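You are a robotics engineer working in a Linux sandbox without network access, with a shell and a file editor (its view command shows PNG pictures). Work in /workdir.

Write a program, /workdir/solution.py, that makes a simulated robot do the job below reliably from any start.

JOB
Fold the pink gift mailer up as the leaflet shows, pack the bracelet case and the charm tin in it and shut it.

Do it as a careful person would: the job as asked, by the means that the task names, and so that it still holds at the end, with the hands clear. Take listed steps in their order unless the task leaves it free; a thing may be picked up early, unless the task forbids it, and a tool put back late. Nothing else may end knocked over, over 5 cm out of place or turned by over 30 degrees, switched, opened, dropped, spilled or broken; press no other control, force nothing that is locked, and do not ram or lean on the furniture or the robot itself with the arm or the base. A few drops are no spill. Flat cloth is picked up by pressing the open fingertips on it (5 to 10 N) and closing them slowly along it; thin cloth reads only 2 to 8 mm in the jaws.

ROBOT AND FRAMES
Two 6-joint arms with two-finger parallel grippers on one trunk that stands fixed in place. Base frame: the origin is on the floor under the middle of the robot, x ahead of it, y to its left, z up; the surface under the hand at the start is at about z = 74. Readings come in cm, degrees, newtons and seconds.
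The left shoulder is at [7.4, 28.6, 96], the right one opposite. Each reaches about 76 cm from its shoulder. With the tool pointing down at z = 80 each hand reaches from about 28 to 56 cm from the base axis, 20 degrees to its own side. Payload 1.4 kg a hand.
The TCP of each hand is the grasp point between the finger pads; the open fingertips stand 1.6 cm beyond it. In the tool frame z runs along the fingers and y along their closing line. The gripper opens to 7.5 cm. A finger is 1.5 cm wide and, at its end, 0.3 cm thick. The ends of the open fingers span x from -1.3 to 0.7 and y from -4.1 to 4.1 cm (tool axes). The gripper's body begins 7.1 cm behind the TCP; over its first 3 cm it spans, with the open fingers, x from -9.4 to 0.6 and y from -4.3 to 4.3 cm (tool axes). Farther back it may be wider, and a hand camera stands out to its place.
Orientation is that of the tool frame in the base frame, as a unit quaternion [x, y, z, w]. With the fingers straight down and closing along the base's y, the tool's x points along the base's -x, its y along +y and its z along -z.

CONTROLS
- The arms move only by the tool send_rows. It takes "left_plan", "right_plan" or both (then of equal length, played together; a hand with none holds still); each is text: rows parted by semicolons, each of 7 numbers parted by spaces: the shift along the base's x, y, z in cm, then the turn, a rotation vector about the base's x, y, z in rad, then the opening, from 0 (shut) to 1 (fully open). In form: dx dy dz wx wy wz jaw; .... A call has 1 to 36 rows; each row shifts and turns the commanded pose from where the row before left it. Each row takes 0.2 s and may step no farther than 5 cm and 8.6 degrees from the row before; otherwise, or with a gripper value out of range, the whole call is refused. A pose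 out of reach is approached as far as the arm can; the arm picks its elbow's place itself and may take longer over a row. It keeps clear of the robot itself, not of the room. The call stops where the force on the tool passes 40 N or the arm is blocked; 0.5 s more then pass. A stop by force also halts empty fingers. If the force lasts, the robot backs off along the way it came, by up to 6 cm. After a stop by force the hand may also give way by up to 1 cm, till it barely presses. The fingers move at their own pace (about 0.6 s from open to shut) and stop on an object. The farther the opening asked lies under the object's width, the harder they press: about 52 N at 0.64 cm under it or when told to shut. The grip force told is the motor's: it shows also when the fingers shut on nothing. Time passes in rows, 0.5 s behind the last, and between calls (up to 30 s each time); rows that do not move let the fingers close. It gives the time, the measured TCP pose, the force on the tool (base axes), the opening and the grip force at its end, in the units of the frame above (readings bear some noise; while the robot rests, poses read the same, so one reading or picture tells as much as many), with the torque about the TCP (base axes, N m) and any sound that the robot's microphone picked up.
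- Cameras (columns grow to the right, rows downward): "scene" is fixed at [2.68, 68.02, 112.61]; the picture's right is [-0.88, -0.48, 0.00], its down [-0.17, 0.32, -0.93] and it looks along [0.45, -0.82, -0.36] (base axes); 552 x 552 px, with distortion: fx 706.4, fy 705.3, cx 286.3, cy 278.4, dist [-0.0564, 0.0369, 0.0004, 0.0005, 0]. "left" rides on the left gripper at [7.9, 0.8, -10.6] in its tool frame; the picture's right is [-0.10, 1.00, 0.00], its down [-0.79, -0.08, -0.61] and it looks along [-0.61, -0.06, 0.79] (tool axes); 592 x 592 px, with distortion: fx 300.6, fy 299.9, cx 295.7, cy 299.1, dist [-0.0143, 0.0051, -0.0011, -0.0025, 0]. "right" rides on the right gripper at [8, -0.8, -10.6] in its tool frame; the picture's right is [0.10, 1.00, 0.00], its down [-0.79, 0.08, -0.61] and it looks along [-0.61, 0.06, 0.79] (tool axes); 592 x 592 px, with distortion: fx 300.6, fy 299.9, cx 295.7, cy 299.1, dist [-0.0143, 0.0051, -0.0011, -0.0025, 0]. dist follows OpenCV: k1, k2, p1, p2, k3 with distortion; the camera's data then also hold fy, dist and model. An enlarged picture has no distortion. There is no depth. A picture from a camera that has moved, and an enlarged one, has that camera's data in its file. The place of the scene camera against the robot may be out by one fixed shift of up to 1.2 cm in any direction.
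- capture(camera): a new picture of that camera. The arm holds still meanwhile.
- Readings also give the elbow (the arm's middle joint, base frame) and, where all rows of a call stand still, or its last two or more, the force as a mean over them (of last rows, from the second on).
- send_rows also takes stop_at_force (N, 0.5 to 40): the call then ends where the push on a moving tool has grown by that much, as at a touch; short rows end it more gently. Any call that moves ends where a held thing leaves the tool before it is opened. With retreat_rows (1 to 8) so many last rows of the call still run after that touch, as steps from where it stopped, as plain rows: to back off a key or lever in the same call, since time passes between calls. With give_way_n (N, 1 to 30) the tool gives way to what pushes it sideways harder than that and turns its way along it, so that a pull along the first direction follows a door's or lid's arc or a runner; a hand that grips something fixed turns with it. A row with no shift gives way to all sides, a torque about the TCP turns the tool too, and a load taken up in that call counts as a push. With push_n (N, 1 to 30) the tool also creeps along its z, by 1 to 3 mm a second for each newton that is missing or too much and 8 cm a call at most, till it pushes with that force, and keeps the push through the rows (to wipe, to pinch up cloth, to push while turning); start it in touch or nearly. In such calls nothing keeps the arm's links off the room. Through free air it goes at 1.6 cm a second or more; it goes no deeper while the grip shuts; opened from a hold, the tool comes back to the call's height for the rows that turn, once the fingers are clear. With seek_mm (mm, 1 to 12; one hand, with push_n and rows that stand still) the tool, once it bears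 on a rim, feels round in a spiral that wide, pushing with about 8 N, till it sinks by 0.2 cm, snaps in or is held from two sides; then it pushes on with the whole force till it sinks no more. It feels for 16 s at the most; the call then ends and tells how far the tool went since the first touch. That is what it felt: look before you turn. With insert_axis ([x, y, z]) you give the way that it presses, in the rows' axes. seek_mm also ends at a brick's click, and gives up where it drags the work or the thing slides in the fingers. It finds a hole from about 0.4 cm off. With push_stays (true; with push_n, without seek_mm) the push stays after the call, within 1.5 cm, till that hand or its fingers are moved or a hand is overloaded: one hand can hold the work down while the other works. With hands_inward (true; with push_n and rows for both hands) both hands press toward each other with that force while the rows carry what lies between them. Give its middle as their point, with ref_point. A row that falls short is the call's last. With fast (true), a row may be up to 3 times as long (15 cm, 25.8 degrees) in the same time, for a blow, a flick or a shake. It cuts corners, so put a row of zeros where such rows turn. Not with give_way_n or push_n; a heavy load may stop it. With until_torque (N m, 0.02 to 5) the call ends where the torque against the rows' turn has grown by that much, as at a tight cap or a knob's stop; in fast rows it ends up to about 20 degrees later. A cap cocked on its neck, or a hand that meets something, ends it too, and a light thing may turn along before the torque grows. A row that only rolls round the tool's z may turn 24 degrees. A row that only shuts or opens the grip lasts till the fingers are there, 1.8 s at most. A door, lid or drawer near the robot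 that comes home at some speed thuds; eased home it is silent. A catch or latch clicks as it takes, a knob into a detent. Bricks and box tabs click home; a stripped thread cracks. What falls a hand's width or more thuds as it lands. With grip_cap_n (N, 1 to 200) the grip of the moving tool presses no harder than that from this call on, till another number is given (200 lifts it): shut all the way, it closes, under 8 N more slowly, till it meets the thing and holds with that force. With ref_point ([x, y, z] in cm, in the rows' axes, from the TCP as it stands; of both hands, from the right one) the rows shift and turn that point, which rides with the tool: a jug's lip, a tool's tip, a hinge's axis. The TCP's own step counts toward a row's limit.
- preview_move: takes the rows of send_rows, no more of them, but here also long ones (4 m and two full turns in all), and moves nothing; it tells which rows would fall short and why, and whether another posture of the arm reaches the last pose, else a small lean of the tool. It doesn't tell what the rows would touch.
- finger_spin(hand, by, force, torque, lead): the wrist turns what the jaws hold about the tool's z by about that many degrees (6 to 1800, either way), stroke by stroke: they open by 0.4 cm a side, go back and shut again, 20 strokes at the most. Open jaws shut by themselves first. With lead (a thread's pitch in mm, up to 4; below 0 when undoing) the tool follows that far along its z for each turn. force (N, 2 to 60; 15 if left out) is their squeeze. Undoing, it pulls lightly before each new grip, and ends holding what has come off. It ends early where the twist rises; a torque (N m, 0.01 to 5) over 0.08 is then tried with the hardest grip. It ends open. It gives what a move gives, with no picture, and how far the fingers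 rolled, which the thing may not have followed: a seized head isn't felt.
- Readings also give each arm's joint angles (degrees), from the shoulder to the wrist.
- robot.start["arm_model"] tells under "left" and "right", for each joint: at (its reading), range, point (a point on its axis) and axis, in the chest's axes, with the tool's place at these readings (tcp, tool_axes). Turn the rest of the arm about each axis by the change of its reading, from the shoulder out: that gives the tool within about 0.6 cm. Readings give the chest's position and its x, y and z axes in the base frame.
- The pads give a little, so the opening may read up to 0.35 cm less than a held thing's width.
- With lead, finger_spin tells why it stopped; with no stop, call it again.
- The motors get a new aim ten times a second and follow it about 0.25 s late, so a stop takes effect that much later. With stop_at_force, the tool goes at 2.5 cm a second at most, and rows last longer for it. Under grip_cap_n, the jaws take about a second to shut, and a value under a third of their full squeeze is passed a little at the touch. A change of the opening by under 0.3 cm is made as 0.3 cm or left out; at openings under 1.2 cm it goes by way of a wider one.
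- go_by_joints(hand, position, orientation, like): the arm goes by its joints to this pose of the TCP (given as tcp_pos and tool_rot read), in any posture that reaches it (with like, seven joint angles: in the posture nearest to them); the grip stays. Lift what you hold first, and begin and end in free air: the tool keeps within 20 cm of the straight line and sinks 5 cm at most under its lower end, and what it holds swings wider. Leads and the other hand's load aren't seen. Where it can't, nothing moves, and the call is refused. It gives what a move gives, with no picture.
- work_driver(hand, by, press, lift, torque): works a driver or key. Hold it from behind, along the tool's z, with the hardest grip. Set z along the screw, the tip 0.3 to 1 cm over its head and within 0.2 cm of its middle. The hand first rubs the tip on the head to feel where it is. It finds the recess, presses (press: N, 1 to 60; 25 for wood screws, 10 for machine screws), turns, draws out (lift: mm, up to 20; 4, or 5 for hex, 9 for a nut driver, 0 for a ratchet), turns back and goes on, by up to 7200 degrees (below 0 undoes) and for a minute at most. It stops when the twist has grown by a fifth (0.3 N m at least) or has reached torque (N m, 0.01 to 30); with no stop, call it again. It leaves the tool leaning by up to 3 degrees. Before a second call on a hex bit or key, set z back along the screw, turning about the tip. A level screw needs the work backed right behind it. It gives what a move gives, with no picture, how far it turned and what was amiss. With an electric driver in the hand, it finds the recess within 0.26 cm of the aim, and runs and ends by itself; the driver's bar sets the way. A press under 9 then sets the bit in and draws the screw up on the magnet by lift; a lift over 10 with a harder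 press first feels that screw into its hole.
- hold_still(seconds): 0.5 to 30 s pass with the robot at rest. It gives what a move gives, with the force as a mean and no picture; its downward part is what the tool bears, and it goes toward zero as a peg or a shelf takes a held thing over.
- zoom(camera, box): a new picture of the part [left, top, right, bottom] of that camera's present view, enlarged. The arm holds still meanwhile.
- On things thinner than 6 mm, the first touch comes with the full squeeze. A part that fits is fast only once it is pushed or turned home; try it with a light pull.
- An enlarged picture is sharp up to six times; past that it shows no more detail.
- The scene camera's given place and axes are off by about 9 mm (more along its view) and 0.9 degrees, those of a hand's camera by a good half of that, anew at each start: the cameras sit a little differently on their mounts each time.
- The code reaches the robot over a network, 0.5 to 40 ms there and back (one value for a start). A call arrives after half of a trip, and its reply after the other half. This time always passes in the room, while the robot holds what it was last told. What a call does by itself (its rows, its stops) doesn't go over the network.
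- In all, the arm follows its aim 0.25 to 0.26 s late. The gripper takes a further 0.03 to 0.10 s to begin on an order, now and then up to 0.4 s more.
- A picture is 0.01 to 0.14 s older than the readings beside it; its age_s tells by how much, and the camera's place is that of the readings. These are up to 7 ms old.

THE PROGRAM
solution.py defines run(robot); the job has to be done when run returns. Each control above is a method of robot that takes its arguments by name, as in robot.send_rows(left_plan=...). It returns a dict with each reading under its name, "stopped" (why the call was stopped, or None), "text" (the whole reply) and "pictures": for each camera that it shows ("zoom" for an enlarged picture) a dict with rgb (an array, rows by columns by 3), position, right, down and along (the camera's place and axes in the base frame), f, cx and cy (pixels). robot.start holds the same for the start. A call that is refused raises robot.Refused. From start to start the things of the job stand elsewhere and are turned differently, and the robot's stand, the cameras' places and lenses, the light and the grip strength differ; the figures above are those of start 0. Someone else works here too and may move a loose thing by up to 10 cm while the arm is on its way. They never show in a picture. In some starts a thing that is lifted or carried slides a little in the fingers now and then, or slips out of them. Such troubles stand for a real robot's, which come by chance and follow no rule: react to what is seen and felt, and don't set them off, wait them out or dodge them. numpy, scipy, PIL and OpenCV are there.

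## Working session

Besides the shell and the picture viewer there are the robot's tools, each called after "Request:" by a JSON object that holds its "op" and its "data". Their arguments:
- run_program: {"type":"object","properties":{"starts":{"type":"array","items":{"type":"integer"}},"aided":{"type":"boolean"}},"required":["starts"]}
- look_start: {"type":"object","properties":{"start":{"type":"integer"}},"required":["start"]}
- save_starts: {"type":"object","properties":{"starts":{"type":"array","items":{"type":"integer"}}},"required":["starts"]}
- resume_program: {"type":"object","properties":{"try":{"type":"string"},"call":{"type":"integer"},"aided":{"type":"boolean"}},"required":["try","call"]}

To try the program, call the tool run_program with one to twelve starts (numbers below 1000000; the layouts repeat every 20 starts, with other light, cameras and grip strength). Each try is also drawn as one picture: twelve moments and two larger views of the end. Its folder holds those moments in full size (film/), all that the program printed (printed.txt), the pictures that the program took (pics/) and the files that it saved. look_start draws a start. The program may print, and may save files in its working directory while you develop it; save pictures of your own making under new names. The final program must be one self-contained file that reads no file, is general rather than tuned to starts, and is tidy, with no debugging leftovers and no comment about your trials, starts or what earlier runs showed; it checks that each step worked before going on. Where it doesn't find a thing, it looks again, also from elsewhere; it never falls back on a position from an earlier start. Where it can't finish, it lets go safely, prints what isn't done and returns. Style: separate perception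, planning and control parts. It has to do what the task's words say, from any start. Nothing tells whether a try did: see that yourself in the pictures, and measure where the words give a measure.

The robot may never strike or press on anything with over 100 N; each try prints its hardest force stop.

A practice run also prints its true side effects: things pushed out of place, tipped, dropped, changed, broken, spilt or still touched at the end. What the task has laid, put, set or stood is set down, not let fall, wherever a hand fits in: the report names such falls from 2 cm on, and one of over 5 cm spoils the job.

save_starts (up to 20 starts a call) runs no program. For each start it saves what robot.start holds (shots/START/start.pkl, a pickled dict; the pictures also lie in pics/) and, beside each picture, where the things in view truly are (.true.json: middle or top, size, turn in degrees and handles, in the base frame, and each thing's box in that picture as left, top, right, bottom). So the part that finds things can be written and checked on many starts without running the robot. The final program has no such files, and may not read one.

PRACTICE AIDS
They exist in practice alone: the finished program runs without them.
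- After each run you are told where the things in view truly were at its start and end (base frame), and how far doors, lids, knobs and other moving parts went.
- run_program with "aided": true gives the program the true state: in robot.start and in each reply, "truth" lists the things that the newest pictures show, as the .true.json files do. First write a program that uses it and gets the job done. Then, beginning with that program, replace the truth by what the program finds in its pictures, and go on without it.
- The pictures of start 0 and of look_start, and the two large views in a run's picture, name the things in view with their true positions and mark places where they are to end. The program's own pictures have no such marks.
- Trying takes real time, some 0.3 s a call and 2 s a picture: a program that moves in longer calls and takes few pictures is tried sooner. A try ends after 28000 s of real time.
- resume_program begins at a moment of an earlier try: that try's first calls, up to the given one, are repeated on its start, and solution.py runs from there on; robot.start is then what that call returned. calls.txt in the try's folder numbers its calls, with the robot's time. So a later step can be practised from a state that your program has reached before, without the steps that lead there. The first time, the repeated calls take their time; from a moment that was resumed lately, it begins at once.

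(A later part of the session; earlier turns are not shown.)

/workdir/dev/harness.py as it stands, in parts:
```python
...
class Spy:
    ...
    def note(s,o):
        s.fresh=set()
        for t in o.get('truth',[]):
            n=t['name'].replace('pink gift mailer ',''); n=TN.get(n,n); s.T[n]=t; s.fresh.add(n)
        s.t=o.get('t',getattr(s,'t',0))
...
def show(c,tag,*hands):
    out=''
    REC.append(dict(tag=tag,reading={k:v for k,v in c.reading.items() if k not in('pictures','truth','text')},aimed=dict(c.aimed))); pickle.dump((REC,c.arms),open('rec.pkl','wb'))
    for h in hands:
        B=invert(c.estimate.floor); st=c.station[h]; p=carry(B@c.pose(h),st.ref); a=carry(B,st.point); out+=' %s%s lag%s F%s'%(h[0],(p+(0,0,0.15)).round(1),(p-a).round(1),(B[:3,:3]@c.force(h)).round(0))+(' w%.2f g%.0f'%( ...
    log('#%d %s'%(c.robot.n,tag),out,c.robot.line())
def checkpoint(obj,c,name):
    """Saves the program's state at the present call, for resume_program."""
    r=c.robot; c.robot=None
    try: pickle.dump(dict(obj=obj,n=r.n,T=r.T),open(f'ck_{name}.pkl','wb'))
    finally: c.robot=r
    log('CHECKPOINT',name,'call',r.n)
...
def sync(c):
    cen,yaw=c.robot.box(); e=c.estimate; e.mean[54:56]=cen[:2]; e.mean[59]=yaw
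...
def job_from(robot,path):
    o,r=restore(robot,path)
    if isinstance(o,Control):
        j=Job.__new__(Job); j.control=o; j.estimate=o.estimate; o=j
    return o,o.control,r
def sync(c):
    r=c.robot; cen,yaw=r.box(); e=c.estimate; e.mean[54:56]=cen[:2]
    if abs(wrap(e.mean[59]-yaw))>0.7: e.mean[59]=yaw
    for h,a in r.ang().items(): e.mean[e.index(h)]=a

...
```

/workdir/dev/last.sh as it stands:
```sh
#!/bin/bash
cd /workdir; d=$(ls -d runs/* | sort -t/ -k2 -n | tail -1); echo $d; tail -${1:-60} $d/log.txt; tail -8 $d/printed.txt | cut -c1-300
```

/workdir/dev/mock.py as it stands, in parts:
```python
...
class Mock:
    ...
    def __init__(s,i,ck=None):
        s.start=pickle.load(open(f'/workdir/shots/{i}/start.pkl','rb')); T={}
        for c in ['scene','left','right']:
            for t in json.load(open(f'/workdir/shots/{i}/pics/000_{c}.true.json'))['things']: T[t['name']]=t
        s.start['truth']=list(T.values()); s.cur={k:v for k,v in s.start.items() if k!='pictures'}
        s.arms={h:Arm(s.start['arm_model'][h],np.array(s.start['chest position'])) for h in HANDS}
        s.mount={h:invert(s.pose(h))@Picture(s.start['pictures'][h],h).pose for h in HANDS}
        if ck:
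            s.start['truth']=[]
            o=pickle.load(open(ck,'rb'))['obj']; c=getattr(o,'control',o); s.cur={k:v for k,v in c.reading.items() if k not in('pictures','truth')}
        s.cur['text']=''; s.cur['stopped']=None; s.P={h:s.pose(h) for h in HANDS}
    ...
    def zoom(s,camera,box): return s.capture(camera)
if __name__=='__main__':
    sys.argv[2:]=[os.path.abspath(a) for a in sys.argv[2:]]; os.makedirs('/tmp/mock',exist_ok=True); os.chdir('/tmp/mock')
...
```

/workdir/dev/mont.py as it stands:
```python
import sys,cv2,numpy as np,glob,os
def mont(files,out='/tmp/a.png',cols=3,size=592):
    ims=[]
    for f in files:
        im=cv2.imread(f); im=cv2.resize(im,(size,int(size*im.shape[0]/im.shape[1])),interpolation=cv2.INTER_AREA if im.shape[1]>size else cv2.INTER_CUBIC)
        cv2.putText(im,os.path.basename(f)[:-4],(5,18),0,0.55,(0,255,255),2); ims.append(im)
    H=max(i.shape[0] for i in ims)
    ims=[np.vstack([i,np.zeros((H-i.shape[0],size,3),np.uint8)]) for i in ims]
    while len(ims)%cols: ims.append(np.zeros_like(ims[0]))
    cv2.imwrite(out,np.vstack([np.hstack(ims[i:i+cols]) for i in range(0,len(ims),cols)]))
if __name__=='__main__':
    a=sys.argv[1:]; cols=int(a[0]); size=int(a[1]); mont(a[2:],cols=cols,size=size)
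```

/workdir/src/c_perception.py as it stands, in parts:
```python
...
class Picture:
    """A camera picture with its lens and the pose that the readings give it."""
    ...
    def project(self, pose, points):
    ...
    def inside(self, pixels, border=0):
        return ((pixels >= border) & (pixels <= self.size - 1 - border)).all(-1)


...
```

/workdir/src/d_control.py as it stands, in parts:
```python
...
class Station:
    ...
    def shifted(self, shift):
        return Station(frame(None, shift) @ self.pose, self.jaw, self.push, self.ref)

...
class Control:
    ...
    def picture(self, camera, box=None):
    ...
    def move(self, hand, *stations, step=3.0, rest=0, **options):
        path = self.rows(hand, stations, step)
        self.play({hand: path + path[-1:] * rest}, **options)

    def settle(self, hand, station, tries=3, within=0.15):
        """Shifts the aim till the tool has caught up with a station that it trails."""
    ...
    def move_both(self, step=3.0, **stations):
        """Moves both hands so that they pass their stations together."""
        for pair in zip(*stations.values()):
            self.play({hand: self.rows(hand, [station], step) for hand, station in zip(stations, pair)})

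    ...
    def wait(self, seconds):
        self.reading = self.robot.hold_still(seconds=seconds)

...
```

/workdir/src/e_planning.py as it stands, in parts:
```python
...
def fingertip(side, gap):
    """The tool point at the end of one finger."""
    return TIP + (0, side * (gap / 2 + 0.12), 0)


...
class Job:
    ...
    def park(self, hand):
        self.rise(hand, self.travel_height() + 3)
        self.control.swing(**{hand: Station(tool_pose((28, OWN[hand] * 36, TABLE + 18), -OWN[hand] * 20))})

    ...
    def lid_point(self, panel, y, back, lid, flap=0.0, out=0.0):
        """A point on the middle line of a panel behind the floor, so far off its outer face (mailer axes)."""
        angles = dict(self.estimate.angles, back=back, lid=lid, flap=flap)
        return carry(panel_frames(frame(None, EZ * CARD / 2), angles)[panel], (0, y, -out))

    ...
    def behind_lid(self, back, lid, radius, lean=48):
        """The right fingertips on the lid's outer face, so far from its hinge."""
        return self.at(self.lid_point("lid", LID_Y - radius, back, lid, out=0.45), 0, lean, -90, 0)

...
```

```bash
cd /workdir && dev/last.sh | cut -c1-200
```

```text
runs/047_start14
#458 lid15[1. 0. 6.]  r[-0.4 -6.3 12.6] lag[-0.4 -0.2 -0.1] F[-5. -3.  2.] box 37.3 3.7 74.2 y0 t0 | F=90 R=90 I=91 B=90 L=11 Fl=64 fS=89 fFE=90? fBE=89? fW=93 nS=89 nFE=90 nBE=90 nW=95
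#460 backstop  l[-0.1  8.3  4.4] lag[-0.1  0.4 -0.5] F[ 2.  1. -1.] w1.75 g0 r[-0.3 -6.2 12.6] lag[-0.3 -0.1 -0.1] F[-4. -3.  1.] box 37.5 4.1 74.1 y1 t0 | R=88 L=9 fBE=90
#461 lid25[ 4.  2. -2.]  r[-0.5 -4.9 12.9] lag[-0.5 -0.4 -0.3] F[-5. -4.  1.] | L=18
#462 lid35[ 3.  2. -1.]  r[-0.4 -2.8 13.5] lag[-0.4 -0.5 -0.3] F[-4. -5.  2.] box 37.5 4.0 74.4 y1 t2 | L=29
#463 lid45[ 4.  2. -1.]  r[-0.5 -1.  13.1] lag[-0.5 -0.6 -0.4] F[-7. -5.  3.] box 37.4 3.8 74.8 y1 t5 | L=40
#464 lid57[ 2.  2. -1.]  r[-0.4  0.4 11.4] lag[-0.4 -0.6 -0.3] F[-1. -3.  4.] box 37.5 4.0 74.1 y1 t0 | L=54
#465 half  | 
#469 half  box 37.8 3.9 74.1 y2 t0 | L=57
CHECKPOINT half call 469
#471 flap60  l[-0.2  8.  12.1] lag[-0.2  0.   0.1] F[-0.  1.  2.] r[-0.3  1.1 11.4] lag[ 0.1 -0.4 -0.7] F[ 5.  1. -2.] | 
#472 flap80  l[-0.2  7.4 11. ] lag[-0.2  0.1  0.1] F[-0.  1.  3.] r[-0.3  1.1 11.4] lag[ 0.1 -0.4 -0.7] F[ 6.  2. -1.] | Fl=74
#473 flap100  l[-0.2  6.4 10.1] lag[-0.2  0.2  0.1] F[-0.  3.  3.] r[-0.3  1.1 11.4] lag[ 0.1 -0.4 -0.7] F[ 5.  1. -2.] | L=58 Fl=92
#474 flap115  l[-0.1  5.5  9.8] lag[-0.1  0.2  0.1] F[-1.  4.  3.] r[-0.3  1.1 11.4] lag[ 0.1 -0.4 -0.7] F[ 4.  1. -1.] | B=85 L=64 Fl=100
#475 in64  l[-0.1  5.6  8.7] lag[-0.1  0.   0.1] F[-1.  1.  4.] r[-0.2  0.9 10. ] lag[-0.2 -0.4 -0.4] F[-6. -3.  3.] box 37.7 3.0 74.1 y2 t0 | L=72 Fl=88
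#476 in70  l[-0.2  5.7  8. ] lag[-0.2  0.1  0.2] F[-0.  1.  5.] r[-0.3  1.1  9.4] lag[-0.3 -0.5 -0.1] F[-3. -5.  7.] box 37.7 2.7 74.1 y2 t0 | B=87 L=74 Fl=86
#477 in76  l[-0.1  6.1  7.4] lag[-0.1  0.2  0.1] F[-1.  4.  4.] r[-0.4  1.6  9.2] lag[-0.4 -0.4  0.8] F[ -3. -12.  15.] | B=90 L=70 Fl=90
#478 in80  l[-0.   6.5  7.1] lag[-0.   0.3  0.1] F[-3.  5.  4.] r[-0.4  1.9  9.1] lag[-0.4 -0.3  1.3] F[  1. -13.  18.] box 37.7 3.1 74.1 y3 t0 | 
#479 in  box 37.7 3.1 74.2 y2 t0 | 
CHECKPOINT in call 479
#480 over  l[-0.1  4.3 12.1] lag[-0.1 -0.2  0.1] F[-7.  2.  0.] box 37.8 3.6 74.1 y3 t0 | L=79 Fl=66
#481 down  l[-0.2  4.6  8.7] lag[-0.2  0.1  0.2] F[-0.  0.  2.] r[0.1 2.7 7.7] lag[-0.  -0.2 -0.1] F[-1. -0.  3.] | 
#482 down  l[-0.2  4.5  7.7] lag[-0.2  0.   0.2] F[-0.  0.  4.] r[0.1 2.6 7.5] lag[ 0.  -0.3 -0.3] F[ 0. -1.  3.] | L=82 Fl=58
#483 down  l[-0.2  4.5  7. ] lag[-0.2  0.   0.3] F[0. 1. 6.] r[0.1 2.6 7.5] lag[ 0.  -0.3 -0.3] F[-1. -0.  2.] | B=89 L=86 Fl=41
#484 down  l[-0.3  4.3  6.6] lag[-0.3 -0.2  0.6] F[-1.  3.  9.] r[0.1 2.6 7.5] lag[ 0.  -0.3 -0.3] F[-1.  0.  2.] | B=88 L=90 Fl=21
#485 down  l[-0.3  4.3  6.3] lag[-0.3 -0.2  0.7] F[ 1.  4. 12.] r[0.1 2.6 7.5] lag[ 0.  -0.3 -0.3] F[-1. -1.  2.] | L=91 Fl=3
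#486 right off  l[-0.3  4.3  6.3] lag[-0.3 -0.2  0.7] F[ 0.  4. 12.] | 
#488 held  | Fl=2
#489 up  l[-0.2  4.1  6.5] lag[-0.2 -0.4  0.2] F[ 5. -3. -0.] | L=90 Fl=9
#490 up  l[-0.1  4.3  6.8] lag[-0.1 -0.2 -0.2] F[ 0. -1. -4.] | B=88 L=89 Fl=20
#491 up  l[-0.   4.4  7.8] lag[-0.  -0.1 -0.2] F[ 0. -1. -4.] | L=85
#492 up  l[0.  4.3 9.8] lag[ 0.  -0.2 -0.2] F[ 0. -1. -4.] | B=86 L=77
#493 up  l[ 0.   4.4 13.7] lag[ 0.  -0.1 -0.3] F[ 1. -0. -3.] | B=84 L=64
#495 end  | Fl=21
```

```bash
cd /workdir && cat > solution.py <<'E'
import sys,re; sys.path.insert(0,'/workdir/dev')
from harness import *
def run(robot):
    j,c,r=job_from(robot,'/workdir/runs/045_start14/ck_back.pkl')
    mock=type(robot).__name__=='Mock'
    def look(t,**a):
        c.picture('scene'); sync(c); show(c,t)
    R,L='right','left'
    def lid(a,rad,lean=48,gap=0,force=None):
        n=vec(0,cos(a),-sin(a)); force=22/rad if force is None else force
        return j.at(j.lid_point('lid',LID_Y-rad,90,a,out=0.2),0,lean,-90,gap,force*n,fingertip(1,gap))
    c.move(R,j.behind_lid(78,0,0.0),j.behind_lid(80,3,6),lid(5,7.5),lid(15,7.5),step=1); j.note('lid15',R)
    def stop(z,lean,gap): return j.at((0,7.7,z),0,lean,90,gap,ref=fingertip(1,gap))
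    c.move(L,stop(3.8,0,1.2),rest=2); c.move(L,stop(4.2,0,3),stop(5.2,15,3),stop(5.3,55,3),stop(5.3,55,1.8),step=1); show(c,'backstop',L,R)
    for a in (35,52):
        c.move(R,lid(a-10,7.5),lid(a,7.5),step=0.8); j.note('lid%d'%a,R)
    look('half')
    c.move(R,lid(54,7.3,24),lid(54,7,24,7.5),step=0.8,rest=3); j.note('open',R)
    c.move(R,lid(60,6.5,38,7.5),step=0.8); j.note('roll',R)
    c.settle(R,lid(60,6.5,38,7.5)); look('half'); j.note('set',R)
    checkpoint(j,c,'half')
    def tip(y,z,lean=55,push=0): return j.at((0,y,z),0,lean,90,0,(0,-push,0))
    def flap(a,f): return j.at(j.lid_point('flap',FLAP_Y-3.8,90,a,f,out=0.35),0,55,90,0,(0,-max(f-65,0)/14,0))
    c.move(L,tip(12.5,6.5),tip(14,11),tip(12,14.5),flap(58,35),step=2)
    for f in (60,80,100,112):
        c.move(L,flap(58,f-10),flap(58,f),step=0.8); show(c,'flap%d'%f,L,R)
    def held(a,force=None):
        lean=np.interp(a,(60,90),(38,12)); return lid(a,np.interp(a,(60,75,90),(6.5,7.0,7.3)),lean,7.5,force)
    for a,l in ((66,tip(5.5,8.4,55,3)),(72,tip(5.7,7.3,55,3)),(77,tip(6.3,7.2,55,3))):
        c.move_both(step=0.8,left=[l],right=[held(a,5)]); show(c,'in%d'%a,L,R)
    look('in')
    checkpoint(j,c,'in')
    c.move(L,tip(12,8.5),step=1.5); show(c,'off',L)
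    for a in (82,86,90,93):
        c.move(R,held(a,8),step=0.6); show(c,'down',R)
    c.wait(10); look('held')
    for a in (90,86,80):
        c.move(R,held(a,0),step=0.6); show(c,'up',R)
    c.move(R,held(80,0).shifted((0,-1.5,0)),held(80,0).shifted((0,-5,8)),step=1.5); j.park(L)
    c.wait(10); look('end')
    c.picture('scene',(200,230,440,470))
    c.wait(30); look('end')
E
python3 dev/mock.py 14 runs/045_start14/ck_back.pkl 2>&1 | tail -12
```

```text
mock ok
```

Request:
{"op": "resume_program", "data": {"try": "045_start14", "call": 457, "aided": true}}

```text
start 14: the program ran to its end; ended at 879 s after 38 calls; force stops 0; side effects: none; picture: runs/048_start14/film.png
truly, at the start (base frame, cm): pink gift mailer middle [38.2, 3.9, 74.1], turned 177.0 degrees; bracelet case middle [41.8, -40.7, 74.9], turned 24.0 degrees; pink gift mailer inside top [38.2, 3.7, 74.3], turned 177.0 degrees; charm tin middle [38.3, 33.7, 74.8], turned -66.0 degrees; pink gift mailer wall top middle [38.8, 17.6, 74.1], turned to -0.0 degrees (shut 90.0, open 0.0); pink gift mailer front wall middle [38.7, 14.4, 74.1], turned to -0.0 degrees (shut 90.0, open 0.0); pink gift mailer inner wall middle [38.9, 20.7, 74.1], turned to -0.0 degrees (shut 90.0, open 0.0); pink gift mailer right front ear middle [27.2, 14.6, 74.1], turned to -0.0 degrees (shut 90.0, open 0.0); pink gift mailer left front ear middle [50.1, 13.6, 74.1], turned to -0.0 degrees (shut 90.0, open 0.0); pink gift mailer right lid wing middle [26.8, -16.5, 74.1], turned to 0.0 degrees (shut 90.0, open 0.0); pink gift mailer right side middle [26.7, 4.4, 74.1], turned to -0.0 degrees (shut 90.0, open 0.0); pink gift mailer lid middle [37.2, -16.6, 74.1], turned to 0.0 degrees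 (shut 90.0, open 0.0); pink gift mailer right back ear middle [26.2, -5.9, 74.1], turned to 0.0 degrees (shut 90.0, open 0.0); pink gift mailer back wall middle [37.7, -6.7, 74.1], turned to -0.0 degrees (shut 90.0, open 0.0); pink gift mailer lid flap middle [36.8, -26.2, 74.1], turned to 0.0 degrees (shut 90.0, open 0.0); pink gift mailer left side middle [49.7, 3.3, 74.1], turned to -0.0 degrees (shut 90.0, open 0.0)
truly, at the end (base frame, cm): pink gift mailer middle [38.4, 3.1, 74.1], turned -177.0 degrees; bracelet case middle [41.5, 3.3, 75.2], turned 93.0 degrees; pink gift mailer inside top [38.4, 2.9, 74.3], turned -177.0 degrees; charm tin middle [34.8, 3.1, 75.1], turned -43.0 degrees; pink gift mailer back wall middle [38.8, -4.7, 77.0], turned to 87.9 degrees (shut 90.0, open 0.0); pink gift mailer lid middle [38.4, 2.4, 79.5], turned to 94.6 degrees (shut 90.0, open 0.0); pink gift mailer left back ear middle [44.5, -4.0, 77.0], turned to 89.5 degrees (shut 90.0, open 0.0); pink gift mailer right back ear middle [33.0, -4.5, 77.0], turned to 89.5 degrees (shut 90.0, open 0.0); pink gift mailer left lid wing middle [46.5, 3.0, 77.3], turned to 92.4 degrees (shut 90.0, open 0.0); pink gift mailer right lid wing middle [30.4, 2.3, 77.3], turned to 94.6 degrees (shut 90.0, open 0.0); pink gift mailer left side middle [47.1, 3.5, 77.0], turned to 89.7 degrees (shut 90.0, open 0.0); pink gift mailer right side middle [29.8, 2.7, 77.0], turned to 89.7 degrees (shut 90.0, open 0.0); pink gift mailer wall top middle [38.1, 10.4, 79.9], turned to 87.3 degrees (shut 90.0, open 0.0); pink gift mailer lid flap middle [38.1, 9.6, 76.8], turned to 85.3 degrees (shut 90.0, open 0.0); pink gift mailer inner wall middle [38.1, 10.1, 77.1], turned to 92.0 degrees (shut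 90.0, open 0.0); pink gift mailer front wall middle [38.1, 10.8, 77.0], turned to 89.5 degrees (shut 90.0, open 0.0)
truly, parts that move: pink gift mailer wall top turns from 90 (shut) to 0 (open) degrees: -0 at the start, -0 to 89.8 on the way, 87.3 at the end; pink gift mailer front wall turns from 90 (shut) to 0 (open) degrees: -0 at the start, -0 to 89.8 on the way, 89.5 at the end; pink gift mailer inner wall turns from 90 (shut) to 0 (open) degrees: -0 at the start, -0 to 92 on the way, 92 at the end; pink gift mailer right front ear turns from 90 (shut) to 0 (open) degrees: -0 at the start, -0 to 89.6 on the way, 89.6 at the end; pink gift mailer left front ear turns from 90 (shut) to 0 (open) degrees: -0 at the start, -0 to -0 on the way, -0 at the end; pink gift mailer right lid wing turns from 90 (shut) to 0 (open) degrees: 0 at the start, 0 to 95.3 on the way, 94.6 at the end; pink gift mailer right side turns from 90 (shut) to 0 (open) degrees: -0 at the start, -0 to 89.7 on the way, 89.7 at the end; pink gift mailer lid turns from 90 (shut) to 0 (open) degrees: 0 at the start, 0 to 94.6 on the way, 94.6 at the end
```

```bash
cd /workdir && dev/last.sh | cut -c1-200
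```

```text
runs/048_start14
#458 lid15[1. 0. 6.]  r[-0.5 -6.2 13. ] lag[-0.5 -0.3 -0.1] F[-4. -3.  1.] box 37.3 3.7 74.2 y0 t0 | F=90 R=90 I=91 B=90 L=11 Fl=64 fS=89 fFE=90? fBE=89? fW=93 nS=89 nFE=90 nBE=90 nW=95
#460 backstop  l[0.1 8.1 4.9] lag[ 0.1  0.4 -0.4] F[-5.  0.  2.] w1.75 g0 r[-0.3 -6.1 13. ] lag[-0.3 -0.2 -0.1] F[-2. -2.  1.] box 37.5 3.9 74.1 y1 t0 | R=88 fBE=90
#461 lid35[-4.  0.  2.]  r[-0.5 -3.9 11.9] lag[-0.5 -0.4 -0.2] F[-7. -4.  3.] | L=29
#462 lid52[-5.  0.  2.]  r[-0.5 -2.3 10.5] lag[-0.5 -0.4 -0.1] F[-1. -3.  4.] | L=47
#463 half  | 
#464 open[2. 2. 0.]  r[-0.1 -2.2  9.7] lag[-0.1 -0.1 -0.4] F[6. 3. 0.] w7.50 g0 box 38.1 3.7 74.1 y2 t0 | I=92 L=56
#465 roll[2. 2. 1.]  r[-0.3 -2.8  8.7] lag[-0.3 -0.6 -0.6] F[-1.  0.  4.] w7.50 g0 | L=60
#468 half  | L=59
#468 set[2. 1. 1.]  r[-0.5 -1.9  9.2] lag[-0.2 -0.7 -0.7] F[-5. -4.  0.] w7.50 g0 | 
CHECKPOINT half call 468
#470 flap60  l[-0.1  8.1 12.1] lag[-0.1  0.1  0.2] F[-0.  1.  2.] r[-0.5 -1.9  9.3] lag[-0.2 -0.6 -0.7] F[-3. -2.  1.] w7.50 g0 | 
#471 flap80  l[-0.2  7.3 11. ] lag[-0.2  0.   0.1] F[0. 2. 2.] r[-0.5 -1.8  9.3] lag[-0.2 -0.6 -0.7] F[-3. -3.  1.] w7.50 g0 | Fl=74
#472 flap100  l[-0.2  6.2 10.3] lag[-0.2  0.   0.2] F[-2.  3.  3.] r[-0.5 -1.8  9.3] lag[-0.2 -0.6 -0.7] F[-3. -2.  0.] w7.50 g0 | Fl=94
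#473 flap112  l[-0.1  5.5 10.2] lag[-0.1 -0.   0.4] F[-0.  4.  4.] r[-0.5 -1.8  9.3] lag[-0.2 -0.6 -0.7] F[-3. -2.  1.] w7.50 g0 | B=88 L=62 Fl=105
#474 in66  l[-0.1  5.4  8.7] lag[-0.1 -0.1  0.3] F[0. 2. 3.] r[-0.2 -1.8  8.5] lag[-0.2 -0.2 -0.2] F[-6. -4.  4.] w7.50 g0 box 38.3 3.6 74.1 y2 t0 | B=86 L=71
#475 in72  l[-0.1  5.6  7.6] lag[-0.1 -0.1  0.3] F[-0.  2.  3.] r[-0.1 -1.7  7.7] lag[-0.1 -0.5 -0.5] F[-6. -4.  5.] w7.50 g0 box 38.4 3.2 74.1 y2 t0 | B=86 L=78 Fl=101
#476 in77  l[0.1 6.  7.4] lag[ 0.1 -0.3  0.2] F[-4. -1.  2.] r[-0.1 -1.4  7.2] lag[-0.1 -0.5 -0.5] F[-6. -5.  4.] w7.50 g0 box 38.4 3.1 74.1 y3 t0 | B=89 L=80 Fl=96
#477 in  | 
CHECKPOINT in call 477
#478 off  l[ 0.2 12.   8.2] lag[ 0.2 -0.  -0.3] F[ 3. -0. -4.] | 
#479 down  r[-0.1 -1.   6.3] lag[-0.1 -0.4 -0.7] F[-6. -2.  3.] w7.50 g0 | B=88 L=89 Fl=90
#480 down  r[-0.1 -0.9  5.8] lag[-0.1 -0.5 -0.7] F[-5. -2.  5.] w7.50 g0 | L=92 Fl=88
#481 down  r[-0.2 -0.8  5.5] lag[-0.2 -0.5 -0.6] F[-5. -4.  7.] w7.50 g0 | B=89 L=94 Fl=86 fBE=91 nBE=91
#482 down  r[-0.2 -0.9  5.4] lag[-0.2 -0.5 -0.3] F[-4. -4. 12.] w7.50 g0 | 
#484 held  | 
#485 up  r[-0.2 -0.7  5.7] lag[-0.2 -0.3 -0.3] F[-3. -1. -2.] w7.50 g0 | 
#486 up  r[-0.2 -1.1  5.9] lag[-0.2 -0.6 -0.6] F[ 5.  4. -2.] w7.50 g0 | B=88 L=95 fBE=90 nBE=90
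#487 up  r[-0.2 -1.3  6.6] lag[-0.2 -0.6 -0.7] F[ 7.  3. -2.] w7.50 g0 | 
#492 end  | 
#495 end  | 
```

```bash
cd /workdir && ls runs/048_start14/pics/*.png runs/048_start14/film | tail -24; python3 dev/mont.py 2 552 $(ls runs/048_start14/pics/*zoom*.png | tail -1) $(ls runs/048_start14/pics/*scene.png | tail -1)
```

```text
runs/048_start14/pics/523_scene.png
runs/048_start14/pics/529_scene.png
runs/048_start14/pics/534_scene.png
runs/048_start14/pics/543_scene.png
runs/048_start14/pics/550_scene.png
runs/048_start14/pics/558_scene.png
runs/048_start14/pics/559_zoom.png
runs/048_start14/pics/561_scene.png

runs/048_start14/film:
00_787s.png
01_787s.png
02_787s.png
03_798s.png
04_805s.png
05_814s.png
06_814s.png
07_829s.png
08_848s.png
09_879s.png
10_879s.png
11_879s.png
```

View /tmp/a.png

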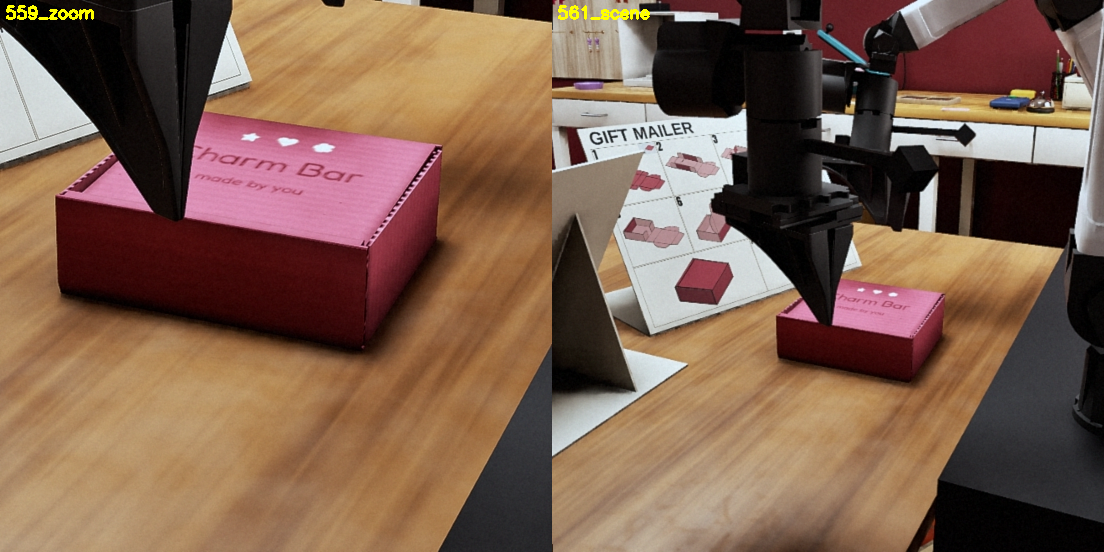

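```bash
cd /workdir && cp solution.py dev/probe_shut.py && python3 dev/mont.py 5 400 $(for i in $(seq 0 19); do echo shots/$i/pics/000_scene.png; done) && cp /tmp/a.png /tmp/b.png && python3 dev/layouts.py >/dev/null
```

```text
(no output)
```

View /tmp/b.png

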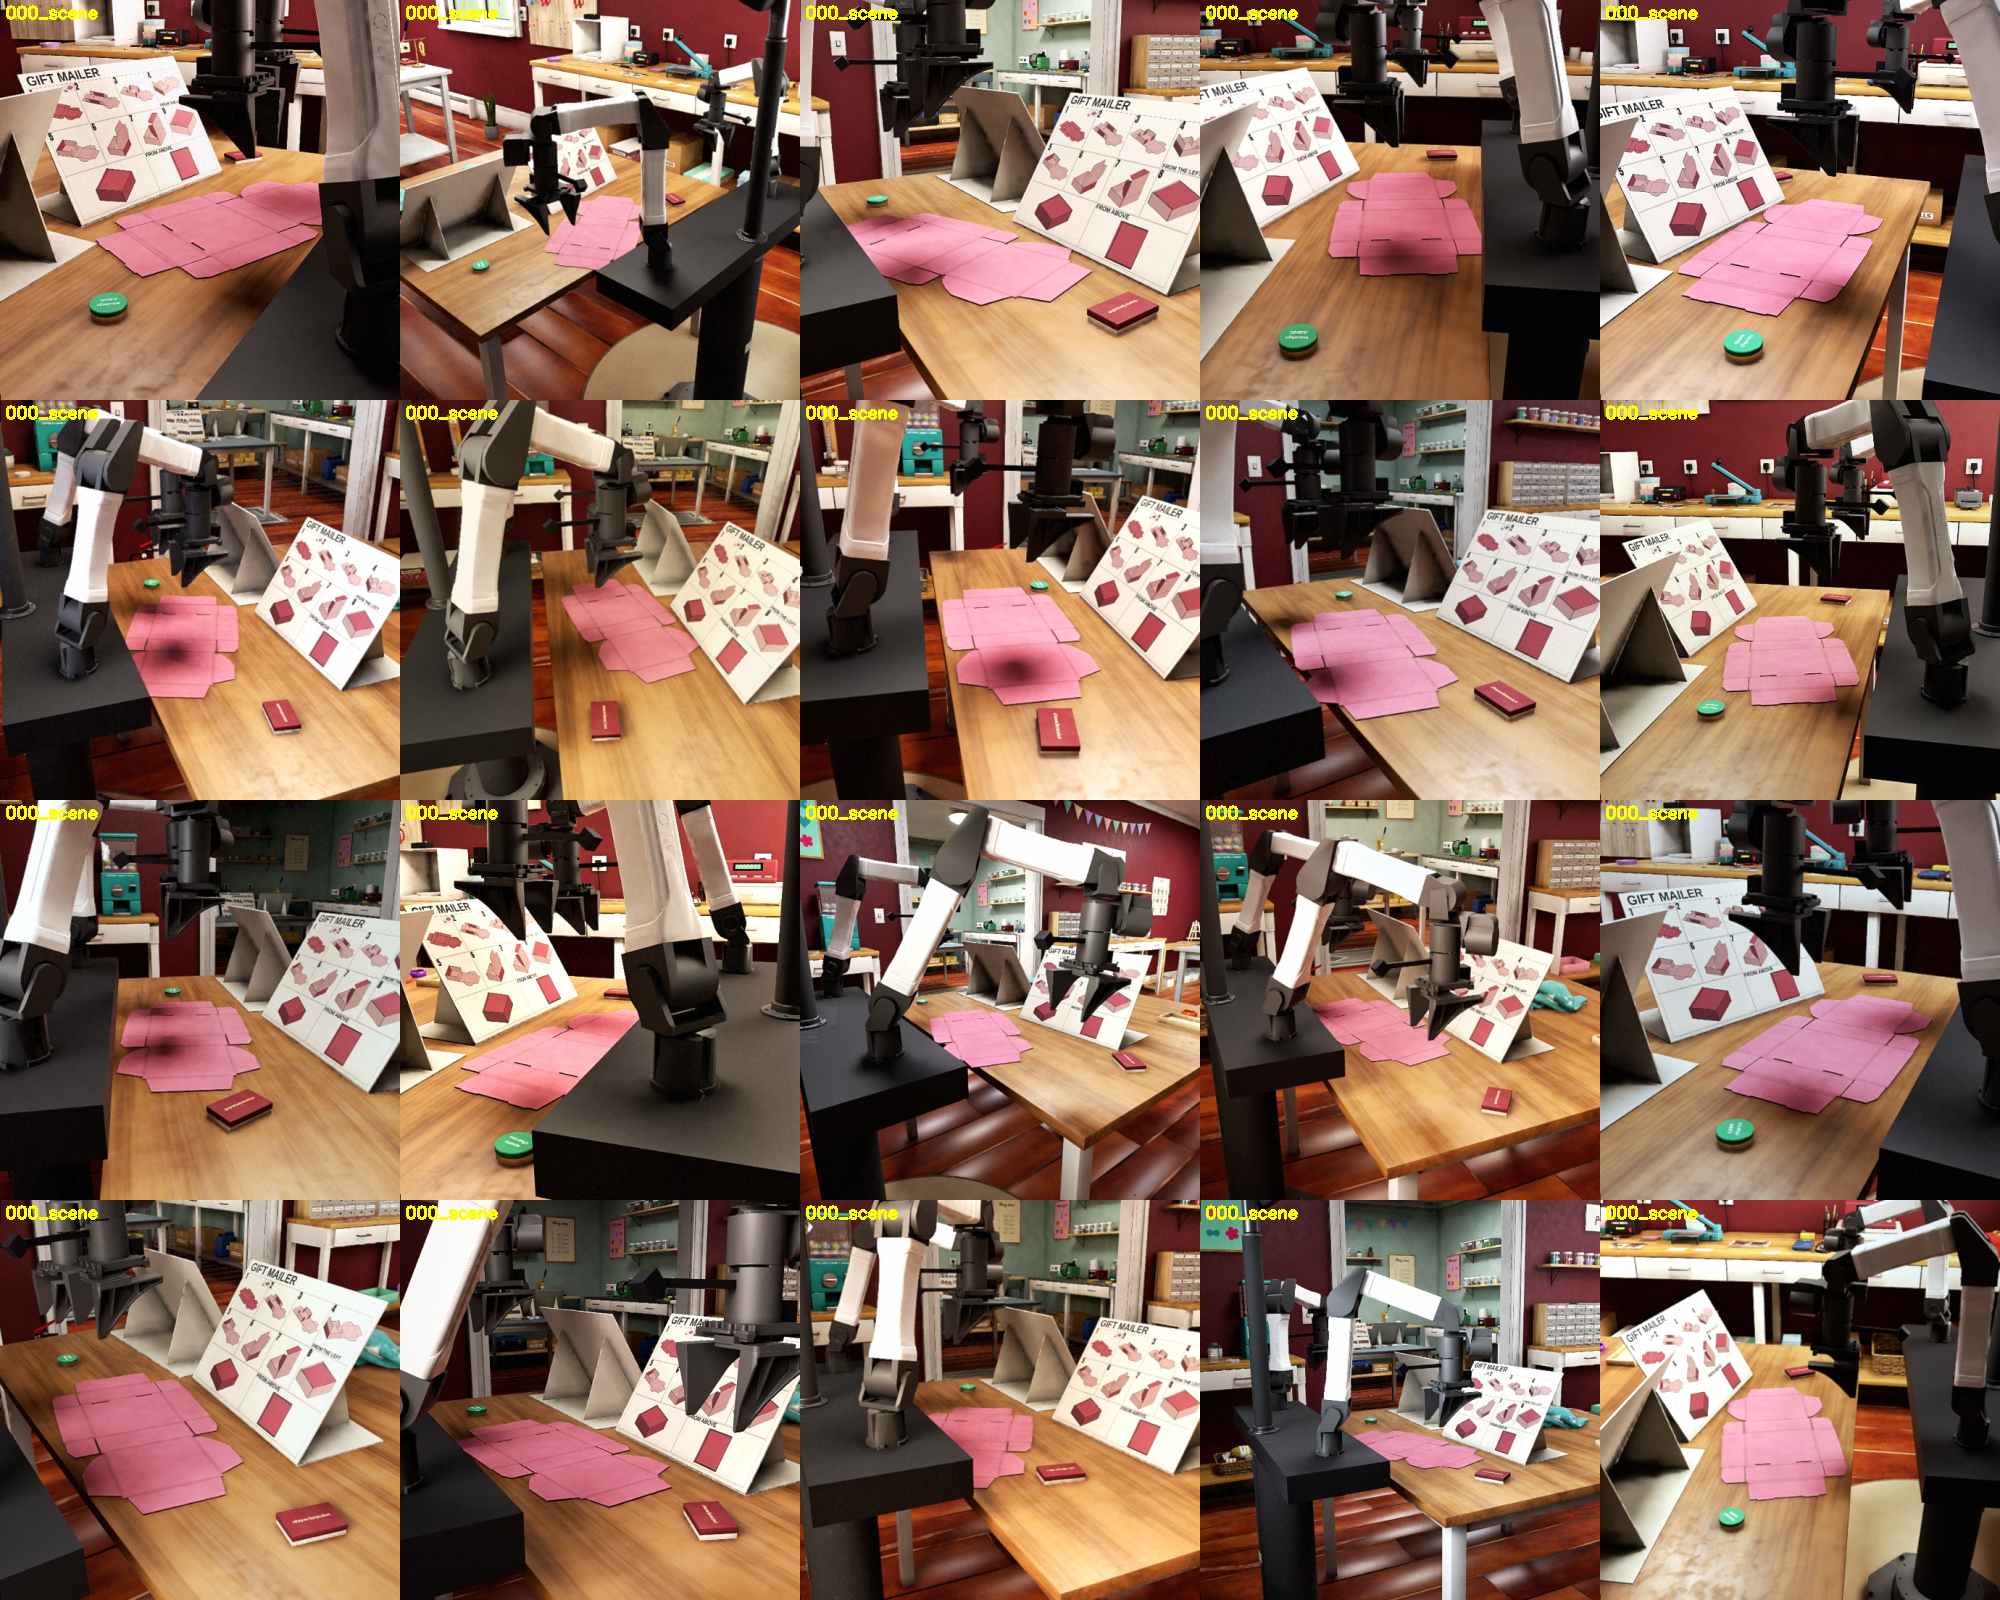

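View /tmp/a.png

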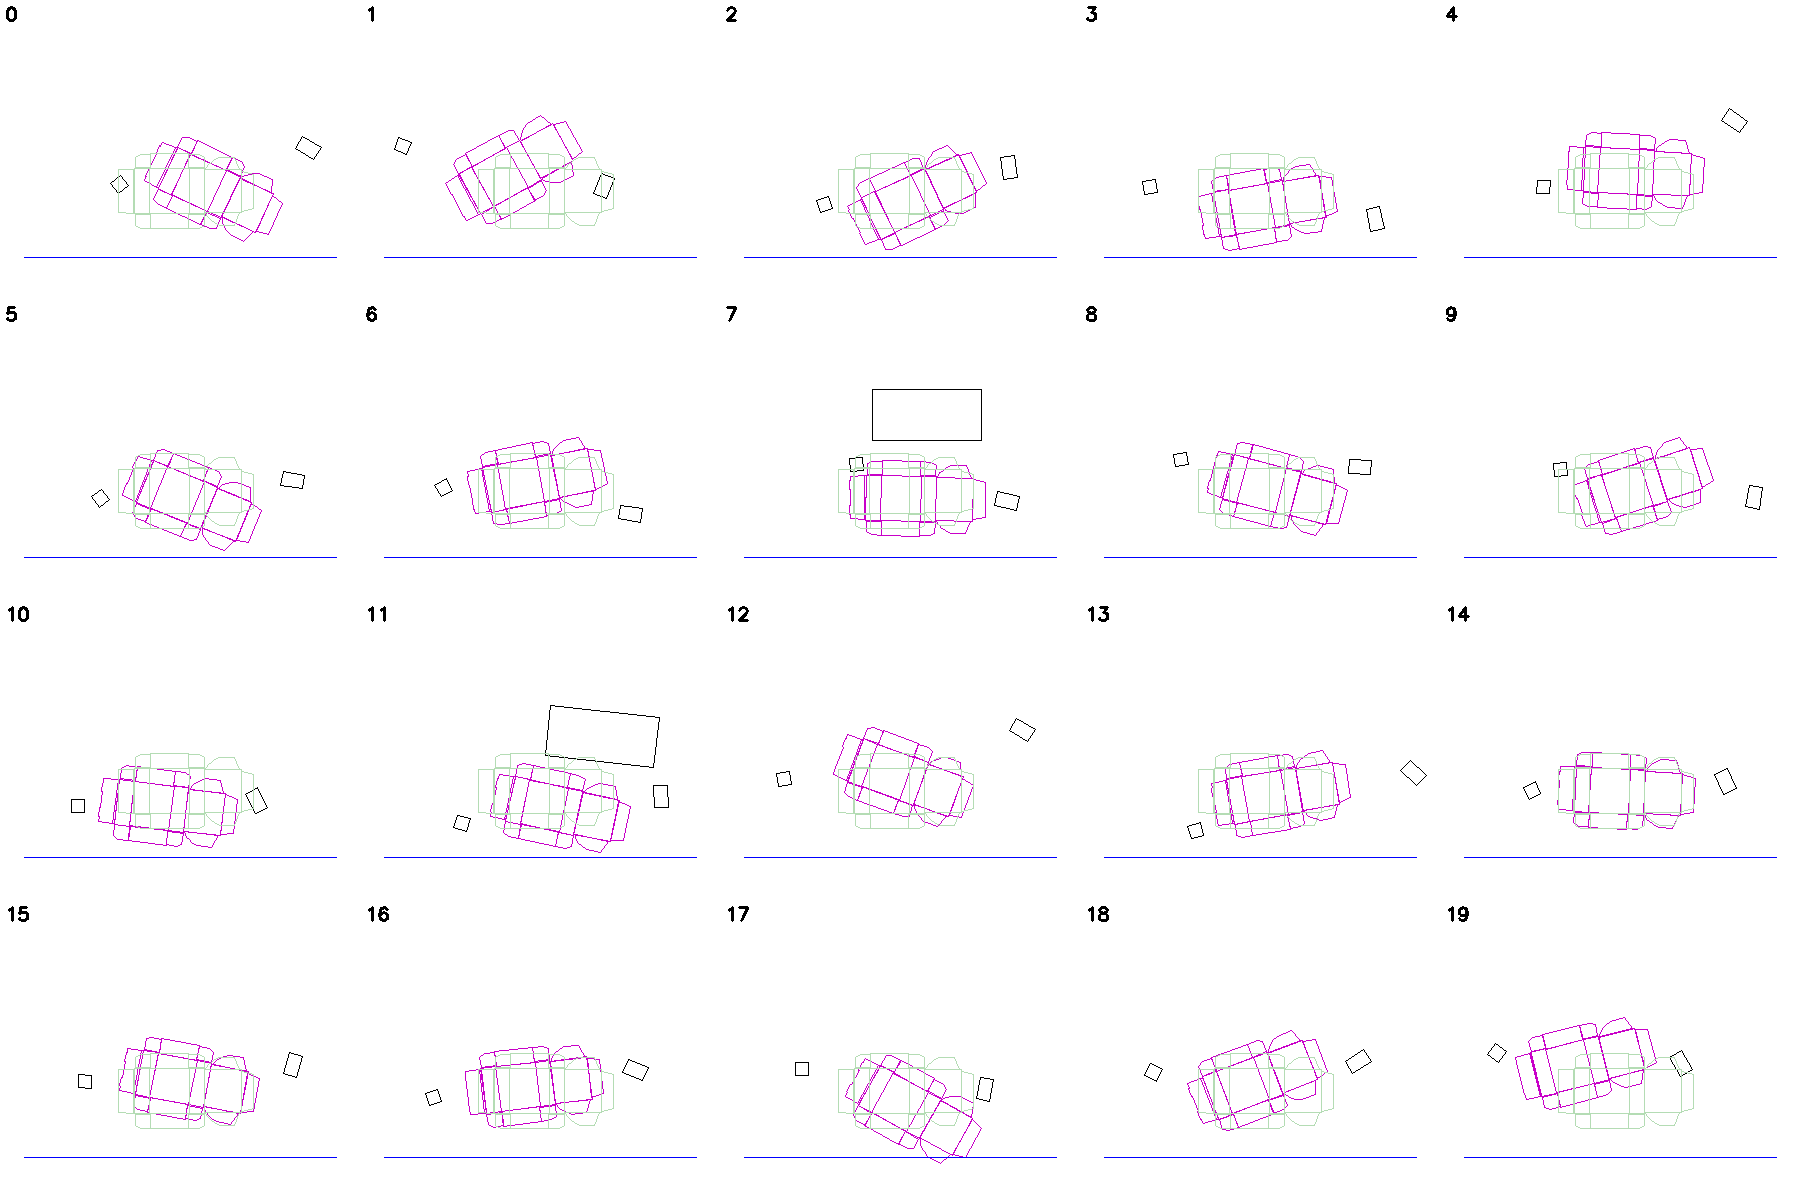

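```bash
cd /workdir && cat > dev/ortho.py <<'E'
import sys; sys.path.insert(0,'/workdir/dev')
from harness import *
S=3.0
def grid():
    xs=np.arange(85,5,-1/S); ys=np.arange(62,-68,-1/S); X,Y=np.meshgrid(xs,ys,indexing='ij'); return np.dstack([X,Y,X*0+74])
def px(p): p=np.array(p); return np.c_[(62-p[:,1])*S,(85-p[:,0])*S].astype(np.int32)
if __name__=='__main__':
  G=grid(); ims=[]
  for i in range(20):
    st=pickle.load(open(f'/workdir/shots/{i}/start.pkl','rb')); out=np.zeros(G.shape,np.uint8)
    for cam in ('scene','left','right'):
        p=Picture(st['pictures'][cam],cam); uv=p.project(p.pose,G).astype(np.float32); ok=p.inside(uv)
        im=cv2.remap(p.rgb,uv[...,0],uv[...,1],cv2.INTER_LINEAR)
        if cam!='scene': ok&=(uv[...,1]<400)&(im.max(2)>70)
        out[ok]=im[ok]
    out=out[...,::-1].copy()
    for p in PANELS.values(): cv2.polylines(out,[px(p.outline+(38,4))],True,(255,255,0),1)
    cv2.putText(out,str(i),(5,20),0,0.6,(0,255,255),2); ims.append(out)
  cv2.imwrite('/tmp/a.png',np.vstack([np.hstack(ims[k:k+4]) for k in range(0,20,4)]))
E
python3 dev/ortho.py
```

```text
(no output)
```

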